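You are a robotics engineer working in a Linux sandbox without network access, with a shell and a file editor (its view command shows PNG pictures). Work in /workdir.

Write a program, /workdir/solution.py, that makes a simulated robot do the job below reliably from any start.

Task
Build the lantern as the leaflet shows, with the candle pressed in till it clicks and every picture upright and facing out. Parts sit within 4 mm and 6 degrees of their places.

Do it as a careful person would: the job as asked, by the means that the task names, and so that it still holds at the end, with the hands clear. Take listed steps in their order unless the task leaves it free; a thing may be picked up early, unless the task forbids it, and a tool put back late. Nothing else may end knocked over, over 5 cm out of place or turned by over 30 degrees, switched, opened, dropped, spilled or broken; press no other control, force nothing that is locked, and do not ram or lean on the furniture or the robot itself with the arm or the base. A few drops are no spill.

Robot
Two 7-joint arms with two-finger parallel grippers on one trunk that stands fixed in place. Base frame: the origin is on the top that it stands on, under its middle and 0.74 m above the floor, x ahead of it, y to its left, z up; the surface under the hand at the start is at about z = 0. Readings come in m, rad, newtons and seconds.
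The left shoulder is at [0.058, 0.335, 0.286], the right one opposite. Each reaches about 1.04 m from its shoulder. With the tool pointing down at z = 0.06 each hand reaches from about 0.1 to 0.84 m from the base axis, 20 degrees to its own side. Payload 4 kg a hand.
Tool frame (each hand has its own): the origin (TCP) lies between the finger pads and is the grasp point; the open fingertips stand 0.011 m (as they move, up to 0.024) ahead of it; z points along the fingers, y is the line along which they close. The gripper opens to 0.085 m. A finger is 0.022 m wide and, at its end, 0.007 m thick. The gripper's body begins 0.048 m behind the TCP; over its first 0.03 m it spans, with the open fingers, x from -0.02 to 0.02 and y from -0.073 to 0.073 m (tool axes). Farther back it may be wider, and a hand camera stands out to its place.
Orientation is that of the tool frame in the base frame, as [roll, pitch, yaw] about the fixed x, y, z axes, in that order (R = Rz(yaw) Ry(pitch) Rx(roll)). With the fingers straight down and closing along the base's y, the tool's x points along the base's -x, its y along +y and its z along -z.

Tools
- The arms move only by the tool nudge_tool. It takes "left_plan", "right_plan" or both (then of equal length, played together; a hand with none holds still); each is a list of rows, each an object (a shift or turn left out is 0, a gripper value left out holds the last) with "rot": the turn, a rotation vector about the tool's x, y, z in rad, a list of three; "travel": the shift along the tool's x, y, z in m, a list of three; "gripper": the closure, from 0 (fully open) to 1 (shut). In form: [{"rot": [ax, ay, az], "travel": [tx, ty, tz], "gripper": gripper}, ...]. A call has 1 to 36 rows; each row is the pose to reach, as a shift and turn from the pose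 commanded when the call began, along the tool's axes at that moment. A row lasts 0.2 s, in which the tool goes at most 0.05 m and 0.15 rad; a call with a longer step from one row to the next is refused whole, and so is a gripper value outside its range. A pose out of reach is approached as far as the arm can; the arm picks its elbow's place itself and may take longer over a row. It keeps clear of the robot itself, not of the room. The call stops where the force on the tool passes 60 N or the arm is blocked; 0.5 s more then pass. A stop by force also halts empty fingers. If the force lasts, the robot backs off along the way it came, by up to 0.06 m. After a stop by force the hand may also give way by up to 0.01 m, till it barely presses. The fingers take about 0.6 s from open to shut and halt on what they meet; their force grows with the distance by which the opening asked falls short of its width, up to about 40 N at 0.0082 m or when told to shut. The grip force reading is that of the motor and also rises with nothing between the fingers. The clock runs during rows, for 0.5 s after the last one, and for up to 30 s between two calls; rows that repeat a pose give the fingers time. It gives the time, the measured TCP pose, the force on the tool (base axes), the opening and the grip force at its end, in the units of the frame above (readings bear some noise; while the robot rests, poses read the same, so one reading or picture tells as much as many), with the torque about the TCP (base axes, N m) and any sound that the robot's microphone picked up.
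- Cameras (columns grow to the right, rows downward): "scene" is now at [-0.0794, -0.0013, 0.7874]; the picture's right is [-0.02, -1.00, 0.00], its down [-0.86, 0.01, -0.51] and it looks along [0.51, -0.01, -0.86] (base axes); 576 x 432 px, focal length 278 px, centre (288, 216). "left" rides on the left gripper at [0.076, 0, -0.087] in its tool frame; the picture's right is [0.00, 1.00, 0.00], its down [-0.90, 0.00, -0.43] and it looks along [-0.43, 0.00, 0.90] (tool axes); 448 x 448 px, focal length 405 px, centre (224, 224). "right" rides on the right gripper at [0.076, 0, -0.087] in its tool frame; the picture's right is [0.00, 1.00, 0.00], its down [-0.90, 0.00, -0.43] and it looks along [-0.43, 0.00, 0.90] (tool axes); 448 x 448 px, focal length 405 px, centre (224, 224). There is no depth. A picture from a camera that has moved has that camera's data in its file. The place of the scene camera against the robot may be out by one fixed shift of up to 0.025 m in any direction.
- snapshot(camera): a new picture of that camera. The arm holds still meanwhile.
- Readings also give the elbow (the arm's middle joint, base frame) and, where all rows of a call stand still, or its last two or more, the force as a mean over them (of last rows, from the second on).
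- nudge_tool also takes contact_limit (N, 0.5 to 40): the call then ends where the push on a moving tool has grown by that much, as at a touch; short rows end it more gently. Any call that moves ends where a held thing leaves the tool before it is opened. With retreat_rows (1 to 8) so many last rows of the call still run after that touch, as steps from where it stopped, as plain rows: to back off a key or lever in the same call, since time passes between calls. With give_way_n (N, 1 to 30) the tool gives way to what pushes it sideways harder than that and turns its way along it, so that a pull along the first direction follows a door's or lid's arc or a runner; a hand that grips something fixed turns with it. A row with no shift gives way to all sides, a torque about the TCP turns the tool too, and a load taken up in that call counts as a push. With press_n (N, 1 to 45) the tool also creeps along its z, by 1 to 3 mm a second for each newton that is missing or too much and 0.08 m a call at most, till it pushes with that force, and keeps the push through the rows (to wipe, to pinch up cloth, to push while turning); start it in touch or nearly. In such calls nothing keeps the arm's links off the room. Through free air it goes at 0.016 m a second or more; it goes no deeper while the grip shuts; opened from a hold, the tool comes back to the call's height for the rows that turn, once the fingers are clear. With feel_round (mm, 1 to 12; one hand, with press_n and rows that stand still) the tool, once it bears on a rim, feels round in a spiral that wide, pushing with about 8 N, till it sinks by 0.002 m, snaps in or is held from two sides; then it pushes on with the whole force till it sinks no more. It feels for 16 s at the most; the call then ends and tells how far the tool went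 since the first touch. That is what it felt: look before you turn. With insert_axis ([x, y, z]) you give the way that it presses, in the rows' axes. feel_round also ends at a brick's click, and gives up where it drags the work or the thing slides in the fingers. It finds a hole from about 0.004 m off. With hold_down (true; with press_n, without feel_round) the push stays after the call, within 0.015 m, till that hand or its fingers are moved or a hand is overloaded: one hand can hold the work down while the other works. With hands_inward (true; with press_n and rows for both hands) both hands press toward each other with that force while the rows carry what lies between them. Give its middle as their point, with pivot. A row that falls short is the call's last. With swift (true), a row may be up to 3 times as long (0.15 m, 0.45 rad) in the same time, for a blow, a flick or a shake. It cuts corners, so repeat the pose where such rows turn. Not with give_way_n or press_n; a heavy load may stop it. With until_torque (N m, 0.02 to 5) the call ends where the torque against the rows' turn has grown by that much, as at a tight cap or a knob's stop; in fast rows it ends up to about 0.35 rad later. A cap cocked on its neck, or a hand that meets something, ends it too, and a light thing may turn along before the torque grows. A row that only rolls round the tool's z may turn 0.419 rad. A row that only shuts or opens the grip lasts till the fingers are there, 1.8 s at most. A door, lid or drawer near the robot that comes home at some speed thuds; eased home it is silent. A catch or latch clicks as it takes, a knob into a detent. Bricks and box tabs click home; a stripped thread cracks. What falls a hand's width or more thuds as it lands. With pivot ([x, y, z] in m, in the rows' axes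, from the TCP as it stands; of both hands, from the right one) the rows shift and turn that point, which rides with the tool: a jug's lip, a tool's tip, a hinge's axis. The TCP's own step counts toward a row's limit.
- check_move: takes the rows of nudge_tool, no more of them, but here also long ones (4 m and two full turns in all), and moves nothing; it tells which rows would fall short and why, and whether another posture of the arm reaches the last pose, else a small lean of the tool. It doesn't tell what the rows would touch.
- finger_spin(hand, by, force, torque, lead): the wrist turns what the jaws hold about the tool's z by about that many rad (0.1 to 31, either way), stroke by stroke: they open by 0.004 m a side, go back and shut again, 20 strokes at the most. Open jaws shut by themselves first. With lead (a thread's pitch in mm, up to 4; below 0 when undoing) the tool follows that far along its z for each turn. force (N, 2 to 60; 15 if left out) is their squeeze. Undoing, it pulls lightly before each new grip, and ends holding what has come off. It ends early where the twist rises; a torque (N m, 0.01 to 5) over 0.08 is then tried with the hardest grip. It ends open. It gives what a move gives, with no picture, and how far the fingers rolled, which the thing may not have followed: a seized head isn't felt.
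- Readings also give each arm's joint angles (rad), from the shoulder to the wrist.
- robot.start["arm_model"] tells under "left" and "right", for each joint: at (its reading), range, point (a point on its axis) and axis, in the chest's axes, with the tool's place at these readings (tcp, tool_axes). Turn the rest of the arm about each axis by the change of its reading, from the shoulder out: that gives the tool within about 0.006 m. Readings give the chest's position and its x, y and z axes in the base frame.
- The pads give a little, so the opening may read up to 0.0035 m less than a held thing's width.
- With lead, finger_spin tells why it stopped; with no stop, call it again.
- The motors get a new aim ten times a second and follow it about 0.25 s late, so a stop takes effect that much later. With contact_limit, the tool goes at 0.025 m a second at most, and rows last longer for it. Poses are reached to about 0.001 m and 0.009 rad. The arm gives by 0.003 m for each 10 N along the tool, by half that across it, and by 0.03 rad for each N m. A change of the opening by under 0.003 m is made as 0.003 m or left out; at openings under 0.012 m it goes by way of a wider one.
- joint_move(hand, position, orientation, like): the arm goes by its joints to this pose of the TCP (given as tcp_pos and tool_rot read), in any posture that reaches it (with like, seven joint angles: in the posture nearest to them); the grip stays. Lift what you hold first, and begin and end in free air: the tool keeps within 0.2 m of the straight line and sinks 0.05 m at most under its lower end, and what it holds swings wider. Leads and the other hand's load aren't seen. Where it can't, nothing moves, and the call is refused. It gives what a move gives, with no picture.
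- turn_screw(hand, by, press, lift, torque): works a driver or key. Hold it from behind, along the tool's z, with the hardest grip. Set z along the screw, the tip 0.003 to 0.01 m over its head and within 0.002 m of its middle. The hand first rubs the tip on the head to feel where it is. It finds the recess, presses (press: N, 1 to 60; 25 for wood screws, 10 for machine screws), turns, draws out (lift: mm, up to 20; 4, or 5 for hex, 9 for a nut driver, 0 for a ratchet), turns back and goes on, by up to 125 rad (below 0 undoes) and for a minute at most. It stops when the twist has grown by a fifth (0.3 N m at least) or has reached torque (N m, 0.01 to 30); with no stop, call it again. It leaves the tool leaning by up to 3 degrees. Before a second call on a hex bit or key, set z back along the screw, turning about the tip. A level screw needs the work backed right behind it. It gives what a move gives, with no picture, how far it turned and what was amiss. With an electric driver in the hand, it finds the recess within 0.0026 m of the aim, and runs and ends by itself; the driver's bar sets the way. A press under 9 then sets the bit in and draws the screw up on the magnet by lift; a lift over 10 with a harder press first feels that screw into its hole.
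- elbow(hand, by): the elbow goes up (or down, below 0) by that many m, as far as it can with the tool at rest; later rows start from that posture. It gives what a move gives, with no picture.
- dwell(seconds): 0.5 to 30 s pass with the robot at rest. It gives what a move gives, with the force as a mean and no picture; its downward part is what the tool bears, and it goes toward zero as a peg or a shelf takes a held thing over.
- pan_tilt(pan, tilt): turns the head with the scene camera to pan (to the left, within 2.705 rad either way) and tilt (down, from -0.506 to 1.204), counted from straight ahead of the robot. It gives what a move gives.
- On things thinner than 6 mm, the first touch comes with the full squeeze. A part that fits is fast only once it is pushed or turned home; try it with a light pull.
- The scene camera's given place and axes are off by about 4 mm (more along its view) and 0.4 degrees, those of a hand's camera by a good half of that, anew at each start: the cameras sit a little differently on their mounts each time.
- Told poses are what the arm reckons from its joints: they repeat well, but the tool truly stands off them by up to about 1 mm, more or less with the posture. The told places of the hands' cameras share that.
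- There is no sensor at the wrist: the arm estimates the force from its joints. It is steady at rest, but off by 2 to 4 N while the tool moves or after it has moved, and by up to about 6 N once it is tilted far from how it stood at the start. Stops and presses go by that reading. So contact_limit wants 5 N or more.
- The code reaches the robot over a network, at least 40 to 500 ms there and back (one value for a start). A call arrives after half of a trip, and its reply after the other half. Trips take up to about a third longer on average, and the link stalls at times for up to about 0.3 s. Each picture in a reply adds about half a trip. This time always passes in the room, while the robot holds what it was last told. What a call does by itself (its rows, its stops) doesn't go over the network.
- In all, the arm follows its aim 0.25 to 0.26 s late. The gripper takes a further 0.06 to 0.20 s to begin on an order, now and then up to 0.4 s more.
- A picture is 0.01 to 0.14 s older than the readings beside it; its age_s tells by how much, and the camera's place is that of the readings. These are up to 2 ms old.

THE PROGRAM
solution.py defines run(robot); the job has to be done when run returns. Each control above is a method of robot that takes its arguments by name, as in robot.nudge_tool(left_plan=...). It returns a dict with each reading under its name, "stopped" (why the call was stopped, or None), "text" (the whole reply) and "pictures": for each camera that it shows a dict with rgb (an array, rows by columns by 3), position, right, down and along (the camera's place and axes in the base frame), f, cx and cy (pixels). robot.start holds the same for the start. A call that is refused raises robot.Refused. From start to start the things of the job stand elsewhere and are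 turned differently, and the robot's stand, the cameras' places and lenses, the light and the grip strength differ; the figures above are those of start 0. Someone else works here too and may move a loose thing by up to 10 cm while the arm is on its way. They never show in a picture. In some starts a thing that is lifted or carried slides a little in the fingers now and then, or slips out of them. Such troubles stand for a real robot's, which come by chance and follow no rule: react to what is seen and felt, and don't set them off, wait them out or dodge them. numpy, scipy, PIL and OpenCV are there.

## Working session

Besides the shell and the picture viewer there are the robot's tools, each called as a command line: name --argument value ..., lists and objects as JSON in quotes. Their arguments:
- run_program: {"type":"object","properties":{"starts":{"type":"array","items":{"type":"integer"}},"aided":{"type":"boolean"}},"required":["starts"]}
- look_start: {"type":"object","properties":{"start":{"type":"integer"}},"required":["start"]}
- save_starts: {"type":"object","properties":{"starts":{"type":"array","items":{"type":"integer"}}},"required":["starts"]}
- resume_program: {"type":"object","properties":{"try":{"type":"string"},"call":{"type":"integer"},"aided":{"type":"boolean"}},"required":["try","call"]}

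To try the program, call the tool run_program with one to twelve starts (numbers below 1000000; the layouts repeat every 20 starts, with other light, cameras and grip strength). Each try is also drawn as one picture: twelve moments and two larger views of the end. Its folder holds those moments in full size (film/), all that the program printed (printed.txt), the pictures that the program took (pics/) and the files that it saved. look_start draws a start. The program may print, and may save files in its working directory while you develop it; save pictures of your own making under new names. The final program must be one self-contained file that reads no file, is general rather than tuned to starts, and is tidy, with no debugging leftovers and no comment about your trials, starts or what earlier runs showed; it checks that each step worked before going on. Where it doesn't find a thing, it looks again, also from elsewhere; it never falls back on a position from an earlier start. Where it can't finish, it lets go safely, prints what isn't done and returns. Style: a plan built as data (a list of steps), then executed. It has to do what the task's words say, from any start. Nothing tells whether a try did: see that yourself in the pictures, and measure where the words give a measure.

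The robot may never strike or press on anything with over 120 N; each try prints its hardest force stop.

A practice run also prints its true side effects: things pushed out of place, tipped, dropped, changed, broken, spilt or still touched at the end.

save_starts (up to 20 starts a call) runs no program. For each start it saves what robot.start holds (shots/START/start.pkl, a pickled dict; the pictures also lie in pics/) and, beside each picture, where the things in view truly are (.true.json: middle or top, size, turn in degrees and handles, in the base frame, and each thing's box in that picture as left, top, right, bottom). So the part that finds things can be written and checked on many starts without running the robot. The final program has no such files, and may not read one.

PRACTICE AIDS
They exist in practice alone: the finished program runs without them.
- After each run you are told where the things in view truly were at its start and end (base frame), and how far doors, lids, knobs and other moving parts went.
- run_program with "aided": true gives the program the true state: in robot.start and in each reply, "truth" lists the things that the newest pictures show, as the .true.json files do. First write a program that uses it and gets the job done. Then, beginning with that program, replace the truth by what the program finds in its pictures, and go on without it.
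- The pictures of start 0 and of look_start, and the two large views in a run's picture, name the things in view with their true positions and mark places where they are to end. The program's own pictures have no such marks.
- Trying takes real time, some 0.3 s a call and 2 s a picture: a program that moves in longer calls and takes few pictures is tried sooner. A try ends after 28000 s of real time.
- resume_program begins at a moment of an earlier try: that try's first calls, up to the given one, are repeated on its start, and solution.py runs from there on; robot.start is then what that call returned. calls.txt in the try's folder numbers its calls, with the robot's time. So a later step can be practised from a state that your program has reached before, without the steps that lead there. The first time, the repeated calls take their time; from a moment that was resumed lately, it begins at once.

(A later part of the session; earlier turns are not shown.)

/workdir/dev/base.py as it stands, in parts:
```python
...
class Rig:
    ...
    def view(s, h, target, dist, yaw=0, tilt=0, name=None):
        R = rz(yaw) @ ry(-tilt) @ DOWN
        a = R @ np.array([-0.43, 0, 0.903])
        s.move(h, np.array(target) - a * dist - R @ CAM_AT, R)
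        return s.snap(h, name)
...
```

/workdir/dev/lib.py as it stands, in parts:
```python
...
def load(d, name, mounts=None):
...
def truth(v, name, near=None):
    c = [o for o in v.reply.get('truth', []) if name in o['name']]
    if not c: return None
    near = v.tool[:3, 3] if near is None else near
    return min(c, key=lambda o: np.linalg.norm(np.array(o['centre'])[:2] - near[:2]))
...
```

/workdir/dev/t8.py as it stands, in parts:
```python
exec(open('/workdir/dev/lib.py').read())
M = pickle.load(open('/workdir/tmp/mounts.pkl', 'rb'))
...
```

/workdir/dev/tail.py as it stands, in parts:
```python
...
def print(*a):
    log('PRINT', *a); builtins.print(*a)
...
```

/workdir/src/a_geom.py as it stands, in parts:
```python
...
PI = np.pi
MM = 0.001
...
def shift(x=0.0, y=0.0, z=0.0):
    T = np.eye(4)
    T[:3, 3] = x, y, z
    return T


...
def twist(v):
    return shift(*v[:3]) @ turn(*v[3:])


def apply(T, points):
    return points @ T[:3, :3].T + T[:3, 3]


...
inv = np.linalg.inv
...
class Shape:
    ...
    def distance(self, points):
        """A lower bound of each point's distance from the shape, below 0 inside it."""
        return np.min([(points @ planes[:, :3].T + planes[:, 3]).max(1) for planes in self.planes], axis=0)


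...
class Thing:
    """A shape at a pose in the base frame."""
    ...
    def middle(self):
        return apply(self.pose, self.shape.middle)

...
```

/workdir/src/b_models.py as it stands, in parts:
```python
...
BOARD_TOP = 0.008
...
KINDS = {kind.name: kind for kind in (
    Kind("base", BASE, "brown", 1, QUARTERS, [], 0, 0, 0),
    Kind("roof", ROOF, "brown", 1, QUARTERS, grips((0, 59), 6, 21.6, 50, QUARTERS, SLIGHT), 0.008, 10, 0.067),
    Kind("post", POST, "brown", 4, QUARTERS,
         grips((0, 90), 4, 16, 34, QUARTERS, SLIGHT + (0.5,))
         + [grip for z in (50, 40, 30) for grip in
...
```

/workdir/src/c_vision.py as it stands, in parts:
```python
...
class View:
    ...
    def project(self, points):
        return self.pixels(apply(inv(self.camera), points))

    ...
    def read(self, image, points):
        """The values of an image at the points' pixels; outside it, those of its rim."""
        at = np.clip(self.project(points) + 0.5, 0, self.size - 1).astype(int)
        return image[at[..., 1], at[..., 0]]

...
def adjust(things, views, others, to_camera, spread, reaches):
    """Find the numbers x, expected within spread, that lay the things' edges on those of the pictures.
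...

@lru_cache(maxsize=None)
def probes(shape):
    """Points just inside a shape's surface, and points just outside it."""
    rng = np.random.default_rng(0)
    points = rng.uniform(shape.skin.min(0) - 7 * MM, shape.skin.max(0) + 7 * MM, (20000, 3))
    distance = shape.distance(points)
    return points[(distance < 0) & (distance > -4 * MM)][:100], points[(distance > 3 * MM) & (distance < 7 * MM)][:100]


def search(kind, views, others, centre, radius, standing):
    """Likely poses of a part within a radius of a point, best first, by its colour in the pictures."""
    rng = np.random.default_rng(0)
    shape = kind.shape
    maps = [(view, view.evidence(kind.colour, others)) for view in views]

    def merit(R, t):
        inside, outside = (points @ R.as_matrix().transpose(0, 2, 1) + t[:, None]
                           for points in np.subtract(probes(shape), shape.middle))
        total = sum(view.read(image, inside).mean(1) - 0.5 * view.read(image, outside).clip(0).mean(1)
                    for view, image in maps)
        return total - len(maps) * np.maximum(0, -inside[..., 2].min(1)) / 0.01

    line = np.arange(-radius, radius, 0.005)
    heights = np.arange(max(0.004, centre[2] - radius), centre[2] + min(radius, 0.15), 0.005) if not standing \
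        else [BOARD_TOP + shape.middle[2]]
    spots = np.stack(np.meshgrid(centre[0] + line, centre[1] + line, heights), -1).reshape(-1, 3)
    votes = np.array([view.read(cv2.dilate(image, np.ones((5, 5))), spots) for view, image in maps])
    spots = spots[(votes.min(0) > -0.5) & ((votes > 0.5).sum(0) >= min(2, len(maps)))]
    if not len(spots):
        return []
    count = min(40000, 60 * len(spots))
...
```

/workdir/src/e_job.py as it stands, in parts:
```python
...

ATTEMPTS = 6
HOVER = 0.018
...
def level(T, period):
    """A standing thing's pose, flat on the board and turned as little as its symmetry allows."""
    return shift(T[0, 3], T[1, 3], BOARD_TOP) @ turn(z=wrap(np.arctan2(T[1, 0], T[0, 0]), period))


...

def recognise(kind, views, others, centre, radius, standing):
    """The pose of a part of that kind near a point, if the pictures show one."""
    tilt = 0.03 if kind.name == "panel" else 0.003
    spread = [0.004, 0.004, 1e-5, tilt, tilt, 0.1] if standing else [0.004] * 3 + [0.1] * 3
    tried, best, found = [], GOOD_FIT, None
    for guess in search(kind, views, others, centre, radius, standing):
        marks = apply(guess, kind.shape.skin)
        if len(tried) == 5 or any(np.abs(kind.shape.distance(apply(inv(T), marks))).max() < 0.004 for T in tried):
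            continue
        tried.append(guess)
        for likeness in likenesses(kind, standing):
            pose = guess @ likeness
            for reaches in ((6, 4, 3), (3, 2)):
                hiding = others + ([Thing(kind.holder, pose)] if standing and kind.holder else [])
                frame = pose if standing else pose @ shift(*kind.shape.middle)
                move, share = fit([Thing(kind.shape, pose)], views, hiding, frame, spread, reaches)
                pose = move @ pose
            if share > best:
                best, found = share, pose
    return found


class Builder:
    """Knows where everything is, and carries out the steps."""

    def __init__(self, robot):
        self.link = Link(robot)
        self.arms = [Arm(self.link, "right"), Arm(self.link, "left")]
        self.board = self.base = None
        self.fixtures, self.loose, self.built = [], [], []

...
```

```bash
cd /workdir; cat > dev/ed.py <<'EOF'
A, M, V, R, J, T = 'src/a_geom.py', 'src/b_models.py', 'src/c_vision.py', 'src/d_arm.py', 'src/e_job.py', 'dev/tail.py'
def sub(f, a, b):
    s = open(f).read(); assert s.count(a) == 1, (s.count(a), a); open(f, 'w').write(s.replace(a, b))
def swap(f, start, end, new):
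    """replace from start (inclusive) up to end (exclusive)"""
    s = open(f).read(); assert s.count(start) == 1, (s.count(start), start); i = s.index(start); j = s.index(end, i + 1) if end else len(s)
    open(f, 'w').write(s[:i] + new + s[j:])
EOF
python - <<'EOF'
exec(open('dev/ed.py').read())
swap(V, 'def search(', '    rng = np', '''def search(kind, views, others, spots, standing):
    """Likely poses of a part with its middle near one of the spots, best first, by its colour in the pictures."""
''')
swap(V, '    line = np.arange(-radius', '    votes =', '''    if standing:
        spots = spots * [1, 1, 0] + [0, 0, BOARD_TOP + shape.middle[2]]
''')
sub(V, '''@lru_cache(maxsize=None)
def probes''', '''def grid(centre, radius, depth=0.0):
    """Points 5 mm apart round a centre, that far to the sides and that far up and down."""
    axes = [np.arange(-half, half + MM, 0.005) for half in (radius, radius, depth)]
    return centre + np.stack(np.meshgrid(*axes), -1).reshape(-1, 3)


@lru_cache(maxsize=None)
def probes''')
swap(J, 'def recognise(', '    tilt =', '''def recognise(kind, views, others, spots, standing):
    """The pose of a part of that kind near the spots, or None, and the share of its edges that were found."""
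''')
sub(J, "in search(kind, views, others, centre, radius, standing):", "in search(kind, views, others, spots, standing):")
sub(J, '''                best, found = share, pose
    return found
''', '''                best, found = share, pose
    return found, best
''')
EOF
cat > dev/t9.py <<'EOF'
exec(open('/workdir/dev/lib.py').read())
s = open('/workdir/src/e_job.py').read(); exec(s[s.index('ATTEMPTS ='):s.index('class Builder')])
import time
for d in sorted(glob.glob('/workdir/runs/00[89]_*')):
    for n in ('001', '013'):
        v = load(d, n)
        for name in ('base', 'roof'):
            o = truth(v, name)
            if not o: continue
            t = time.time()
            r = [recognise(KINDS[k], [v], [], grid(np.array(o['centre']), 0.04), True) for k in ('base', 'roof')]
            print(d[-10:], n, name, [round(x[1], 2) for x in r], np.round(v.project(np.array(o['centre']))), round(time.time() - t, 1))
EOF
python dev/t9.py
```

```text
008_start0 001 base [0.66, 0.46] [245. 234.] 4.2
008_start0 001 roof [0.4, 0.4] [444. 333.] 1.8
008_start0 013 base [0.96, 0.44] [ 61. 218.] 3.5
008_start0 013 roof [0.4, 0.88] [204. 287.] 3.6
009_start1 001 base [0.64, 0.4] [208. 219.] 3.2
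009_start1 001 roof [0.4, 0.64] [325. 385.] 2.5
009_start1 013 base [0.93, 0.4] [ 30. 211.] 3.9
009_start1 013 roof [0.4, 0.87] [176. 280.] 2.8
09_start11 001 base [0.77, 0.47] [232. 240.] 2.5
09_start11 001 roof [0.4, 0.67] [343. 399.] 2.0
09_start11 013 base [0.93, 0.44] [ 60. 129.] 2.5
09_start11 013 roof [0.4, 0.8] [164. 263.] 2.4
09_start14 001 base [0.44, 0.4] [-26. 100.] 2.0
09_start14 001 roof [0.61, 0.62] [221. 222.] 3.0
09_start14 013 base [0.96, 0.4] [ 36. 191.] 2.5
09_start14 013 roof [0.4, 0.93] [184. 262.] 3.3
009_start3 001 base [0.51, 0.4] [210. 232.] 5.0
009_start3 001 roof [0.4, 0.4] [411. 331.] 2.0
009_start3 013 base [0.95, 0.45] [ 36. 215.] 3.0
009_start3 013 roof [0.4, 0.93] [181. 284.] 3.6
009_start5 001 base [0.9, 0.64] [211. 231.] 2.9
009_start5 001 roof [0.4, 0.73] [326. 393.] 2.7
009_start5 013 base [0.92, 0.43] [ 50. 122.] 2.8
009_start5 013 roof [0.4, 0.85] [156. 259.] 4.4
009_start6 001 base [0.74, 0.4] [-22.  99.] 4.7
009_start6 001 roof [0.65, 0.77] [225. 221.] 3.1
009_start6 013 base [0.95, 0.4] [ 46. 190.] 3.4
009_start6 013 roof [0.4, 0.86] [194. 263.] 3.0
```

```bash
cd /workdir; cat > dev/t10.py <<'EOF'
exec(open('/workdir/dev/lib.py').read())
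s = open('/workdir/src/e_job.py').read(); exec(s[s.index('ATTEMPTS ='):s.index('class Builder')])
import time, re
for d in sorted(glob.glob('/workdir/runs/00[89]_*')):
    vs = [load(d, f'{n:03d}') for n in range(1, 16)]
    for k in (1, 8):
        views = vs[k:k + 4]; frame = views[0].reply['things'][0][1] if 'things' in views[0].reply else None
        if frame is None:
            p = re.search(r'base \[ *([-\d.]+) +([-\d.]+)', open(d + '/log.txt').read()); frame = shift(float(p[1]) / 1000 + 0.003, float(p[2]) / 1000, 0.008)
        spread = [0.003] * 3 + [0.005] * 3 + [0.01, 0.01, 0.0002, 0.0005, 0.0005, 0.05]
        x, share = adjust([Thing(BASE, frame)], views, [], lambda x, view: inv(view.told @ twist(x[:6])) @ frame @ twist(x[6:]) @ inv(frame), spread, (16, 10, 6, 4, 3, 2, 2))
        print(d[-10:], views[0].cam, round(share, 2))
    if d.endswith(('t6', 't14')): continue
    views = vs[5:8] + vs[12:15]
    base = vs[12].reply['things'][0][1]
    known = [Thing(BASE, base, 'brown')]
    board = shift(base[0, 3] + 0.01, base[1, 3])
    spots = grid(board[:3, 3], 0.4); spots = spots[BOARD.distance(apply(inv(board), spots)) < 0.001]
    t = time.time(); out = []
    for kind in list(KINDS.values())[1:]:
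        for _ in range(kind.count):
            pose, share = recognise(kind, views, known, spots, True)
            if pose is not None:
                known.append(Thing(kind.shape, pose, kind.colour))
                if kind.holder: known.append(Thing(kind.holder, level(pose, 2 * PI)))
            out.append((kind.name[:3], round(share, 2), *(np.round((pose - board)[:2, 3] * 1000).astype(int).tolist() if pose is not None else ())))
    print('   ', out, round(time.time() - t))
EOF
python dev/t10.py
```

```text
008_start0 right 0.76
008_start0 left 0.78
    [('roo', 0.45, 73, 160), ('pos', 0.68, -67, 339), ('pos', 0.66, -68, 265), ('pos', 0.65, 52, 338), ('pos', 0.6, 50, 264), ('pan', 0.69, 53, -162), ('pan', 0.66, 49, -287), ('pan', 0.65, -76, -160), ('pan', 0.62, -81, -285), ('can', 0.4)] 59
009_start1 right 0.77
009_start1 left 0.77
    [('roo', 0.53, 70, 161), ('pos', 0.71, -71, 339), ('pos', 0.67, 48, 340), ('pos', 0.64, -71, 264), ('pos', 0.6, 48, 265), ('pan', 0.87, 47, -161), ('pan', 0.82, 48, -286), ('pan', 0.81, -82, -161), ('pan', 0.79, -82, -286), ('can', 0.43, -85, 140)] 55
09_start11 right 0.79
09_start11 left 0.79
    [('roo', 0.66, 70, 160), ('pos', 0.74, -70, 265), ('pos', 0.73, 50, 339), ('pos', 0.69, 50, 264), ('pos', 0.67, -69, 340), ('pan', 0.78, 50, -161), ('pan', 0.76, 49, -286), ('pan', 0.73, -79, -286), ('pan', 0.75, -80, -161), ('can', 0.52, -85, 141)] 65
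09_start14 right 0.64
09_start14 left 0.66
009_start3 right 0.81
009_start3 left 0.73
    [('roo', 0.49, 71, 159), ('pos', 0.72, -68, 339), ('pos', 0.7, -69, 265), ('pos', 0.65, 50, 338), ('pos', 0.59, 50, 264), ('pan', 0.81, 49, -162), ('pan', 0.76, 47, -286), ('pan', 0.76, -81, -160), ('pan', 0.76, -83, -284), ('can', 0.42, -85, 141)] 53
009_start5 right 0.77
009_start5 left 0.76
    [('roo', 0.59, 69, 161), ('pos', 0.72, -71, 264), ('pos', 0.71, 49, 340), ('pos', 0.67, -70, 339), ('pos', 0.64, 49, 265), ('pan', 0.79, 49, -284), ('pan', 0.76, 48, -159), ('pan', 0.73, -80, -285), ('pan', 0.69, -81, -161), ('can', 0.44, -86, 140)] 80
009_start6 right 0.65
009_start6 left 0.65
```

```bash
cd /workdir; cat > dev/t11.py <<'EOF'
exec(open('/workdir/dev/lib.py').read())
import re
def holes(view, pose):
    at = np.array([[x, y, 26] for x in (-42, 42) for y in (-42, 42)]) * MM
    dark = view.read(cv2.erode(view.light, np.ones((7, 7))), apply(pose, at))
    face = view.read(view.light, apply(pose, at * [0.65, 0.65, 1]))
    return np.round(face - dark, 2)
for d in sorted(glob.glob('/workdir/runs/00[89]_*')):
    vs = [load(d, f'{n:03d}') for n in range(1, 16)]
    for name in ('base', 'roof'):
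        o = truth(vs[0], name)
        if o: print('   holes', name, holes(vs[0], shift(*o['centre'][:2], 0.008)), end='')
    print()
    if d.endswith(('t6', 't14')): continue
    for k in (1, 8):
        frame = vs[12].reply['things'][0][1]
        for views in (vs[k:k + 4], vs[k:k + 7]):
            spread = [0.003] * 3 + [0.005] * 3 + [0.01, 0.01, 0.0002, 0.0005, 0.0005, 0.05]
            x, share = adjust([Thing(BASE, frame)], views, [], lambda x, view: inv(view.told @ twist(x[:6])) @ frame @ twist(x[6:]) @ inv(frame), spread, (16, 10, 6, 4, 3, 2, 2))
            for v in vs[k:k + 7]: v.arm.mount = twist(x[:6])
            out = []
            for name in (('roof', 'candle', 'post') if k == 8 else ('panel',)):
                o = truth(vs[k + 4], name); p = shift(*o['centre'][:2], 0.008)
                hid = [Thing(KINDS[name].holder, p)] if KINDS[name].holder else []
                mv, sh = fit([Thing(KINDS[name].shape, p)], vs[k + 4:k + 7], hid, p, [0.004] * 3 + [0.01, 0.03 if name == 'panel' else 0.003, 0.05], (6, 4, 3, 2))
                out.append((name, round(sh, 2), np.round((mv @ p - p)[:3, 3] * 1000, 1).tolist()))
            print(d[-10:], views[0].cam[0], len(views), round(share, 2), np.round(x[:9] * 1000, 1), out)
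EOF
python dev/t11.py
```

```text
   holes base [1.48 1.3  1.67 1.21]   holes roof [ 0.06  0.08  0.02 -0.1 ]
008_start0 r 4 0.76 [ 2.6  0.5  3.6  0.1 -3.5 -1.9  1.1 -0.4  0. ] [('panel', 0.66, [2.1, 0.6, 0.7])]
008_start0 r 7 0.78 [ 1.3  0.7  3.6  0.8  2.1 -5.7  1.1 -0.4  0. ] [('panel', 0.88, [-0.4, 0.0, 0.3])]
008_start0 l 4 0.78 [ 0.5 -3.   0.4 -5.2 -4.  -2.  -0.  -0.   0. ] [('roof', 0.65, [-0.9, 0.6, 4.3]), ('candle', 0.63, [0.2, 1.2, 5.0]), ('post', 0.69, [0.8, 1.1, 3.0])]
008_start0 l 7 0.78 [-0.3 -0.9 -0.   3.3 -0.8 -4.6 -0.1  0.   0. ] [('roof', 0.82, [-0.5, 0.7, 0.2]), ('candle', 0.74, [-0.6, 0.8, 1.4]), ('post', 0.82, [-0.3, 1.0, 0.7])]
   holes base [1.35 1.02 1.59 1.15]   holes roof [ 0.07  0.46 -0.1   0.04]
009_start1 r 4 0.77 [-0.7  0.6 -4.1 -1.9  5.1  3.  -2.  -0.6 -0. ] [('panel', 0.91, [-1.6, -0.7, 1.1])]
009_start1 r 7 0.8 [-0.6  1.3 -4.4  0.9  4.5  5.3 -2.  -0.6 -0. ] [('panel', 0.92, [-1.9, -0.4, 0.3])]
009_start1 l 4 0.77 [ 1.  -0.6  1.2 -4.4  0.8 -1.6 -0.   0.   0. ] [('roof', 0.7, [1.1, 1.4, 2.4]), ('candle', 0.67, [1.8, 0.3, 3.9]), ('post', 0.68, [0.4, -0.0, 1.5])]
009_start1 l 7 0.77 [ 1.7  1.   0.9  2.1 -2.   3.6 -0.  -0.   0. ] [('roof', 0.78, [1.3, 0.7, -0.4]), ('candle', 0.69, [1.1, 0.3, 0.9]), ('post', 0.73, [0.6, 1.0, -0.4])]
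   holes base [1.11 1.01 1.39 1.21]   holes roof [ 0.07  0.04 -0.07  0.02]
09_start11 r 4 0.79 [ 0.3 -1.  -3.1 -5.1  5.5  2.9  0.2 -1.5 -0. ] [('panel', 0.88, [-0.5, -0.4, 1.5])]
09_start11 r 7 0.8 [ 0.8  0.1 -3.2 -0.6  3.8 -1.   0.2 -1.5 -0. ] [('panel', 0.91, [-0.7, -0.4, 0.2])]
09_start11 l 4 0.79 [ 1.7  0.5 -3.2 -8.7  0.7  0.5 -0.   0.  -0. ] [('roof', 0.8, [-0.4, 0.5, 1.9]), ('candle', 0.71, [0.1, 0.9, 3.4]), ('post', 0.77, [0.4, 0.5, 1.2])]
09_start11 l 7 0.78 [ 1.3  1.7 -3.4 -4.2  2.4 -3.5 -0.  -0.  -0. ] [('roof', 0.78, [0.0, 0.6, -0.1]), ('candle', 0.7, [-0.2, 0.3, 1.2]), ('post', 0.77, [-0.5, 0.3, -0.1])]
   holes base [-0.03  2.31 -0.02  2.3 ]   holes roof [0.18 0.37 0.15 0.01]
   holes base [2.25 1.84 1.76 1.57]   holes roof [-0.02 -0.01 -0.25  0.57]
009_start3 r 4 0.81 [ 1.7 -4.4  6.9 -2.  -4.5 -2.2 -0.9 -0.3  0. ] [('panel', 0.8, [-1.0, 0.7, 0.7])]
009_start3 r 7 0.82 [ 0.8 -3.4  6.7  2.2 -0.5 -2.5 -0.9 -0.3  0. ] [('panel', 0.88, [-1.7, -0.1, -0.1])]
009_start3 l 4 0.73 [-1.1 -1.9  1.1 -5.4 -2.3 -0.1  0.   0.   0. ] [('roof', 0.74, [-0.7, 0.1, 3.8]), ('candle', 0.6, [0.6, 0.2, 4.9]), ('post', 0.73, [0.7, 0.1, 2.6])]
009_start3 l 7 0.73 [-1.7 -0.   0.9  2.1  0.1 -0.6  0.  -0.  -0. ] [('roof', 0.84, [-0.4, -0.2, 0.4]), ('candle', 0.64, [-0.1, -0.3, 2.1]), ('post', 0.75, [-0.1, 0.1, 0.7])]
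   holes base [1.49 0.98 1.59 1.21]   holes roof [ 0.05  0.4  -0.14 -0.04]
009_start5 r 4 0.77 [-1.  -2.3  0.6 -6.4  1.   1.5 -1.1  0.4  0. ] [('panel', 0.77, [-1.3, 0.4, 1.4])]
009_start5 r 7 0.8 [-0.3 -1.1  0.5 -1.8 -2.1  4.2 -1.1  0.4  0. ] [('panel', 0.9, [-2.1, 0.9, -0.1])]
009_start5 l 4 0.75 [-0.4 -3.3  1.7 -4.7 -4.3 -1.2  0.   0.   0. ] [('roof', 0.76, [-0.3, 0.7, 2.2]), ('candle', 0.66, [0.5, 0.2, 4.2]), ('post', 0.77, [-0.3, -0.5, 1.7])]
009_start5 l 7 0.76 [-0.  -1.9  1.4  1.1 -5.6  0.  -0.  -0.   0. ] [('roof', 0.81, [0.1, 0.3, -0.2]), ('candle', 0.66, [0.1, -0.0, 1.4]), ('post', 0.78, [-0.3, 0.0, 0.0])]
   holes base [-0.04  2.4  -0.    1.98]   holes roof [ 0.07  0.22  0.04 -0.03]
```

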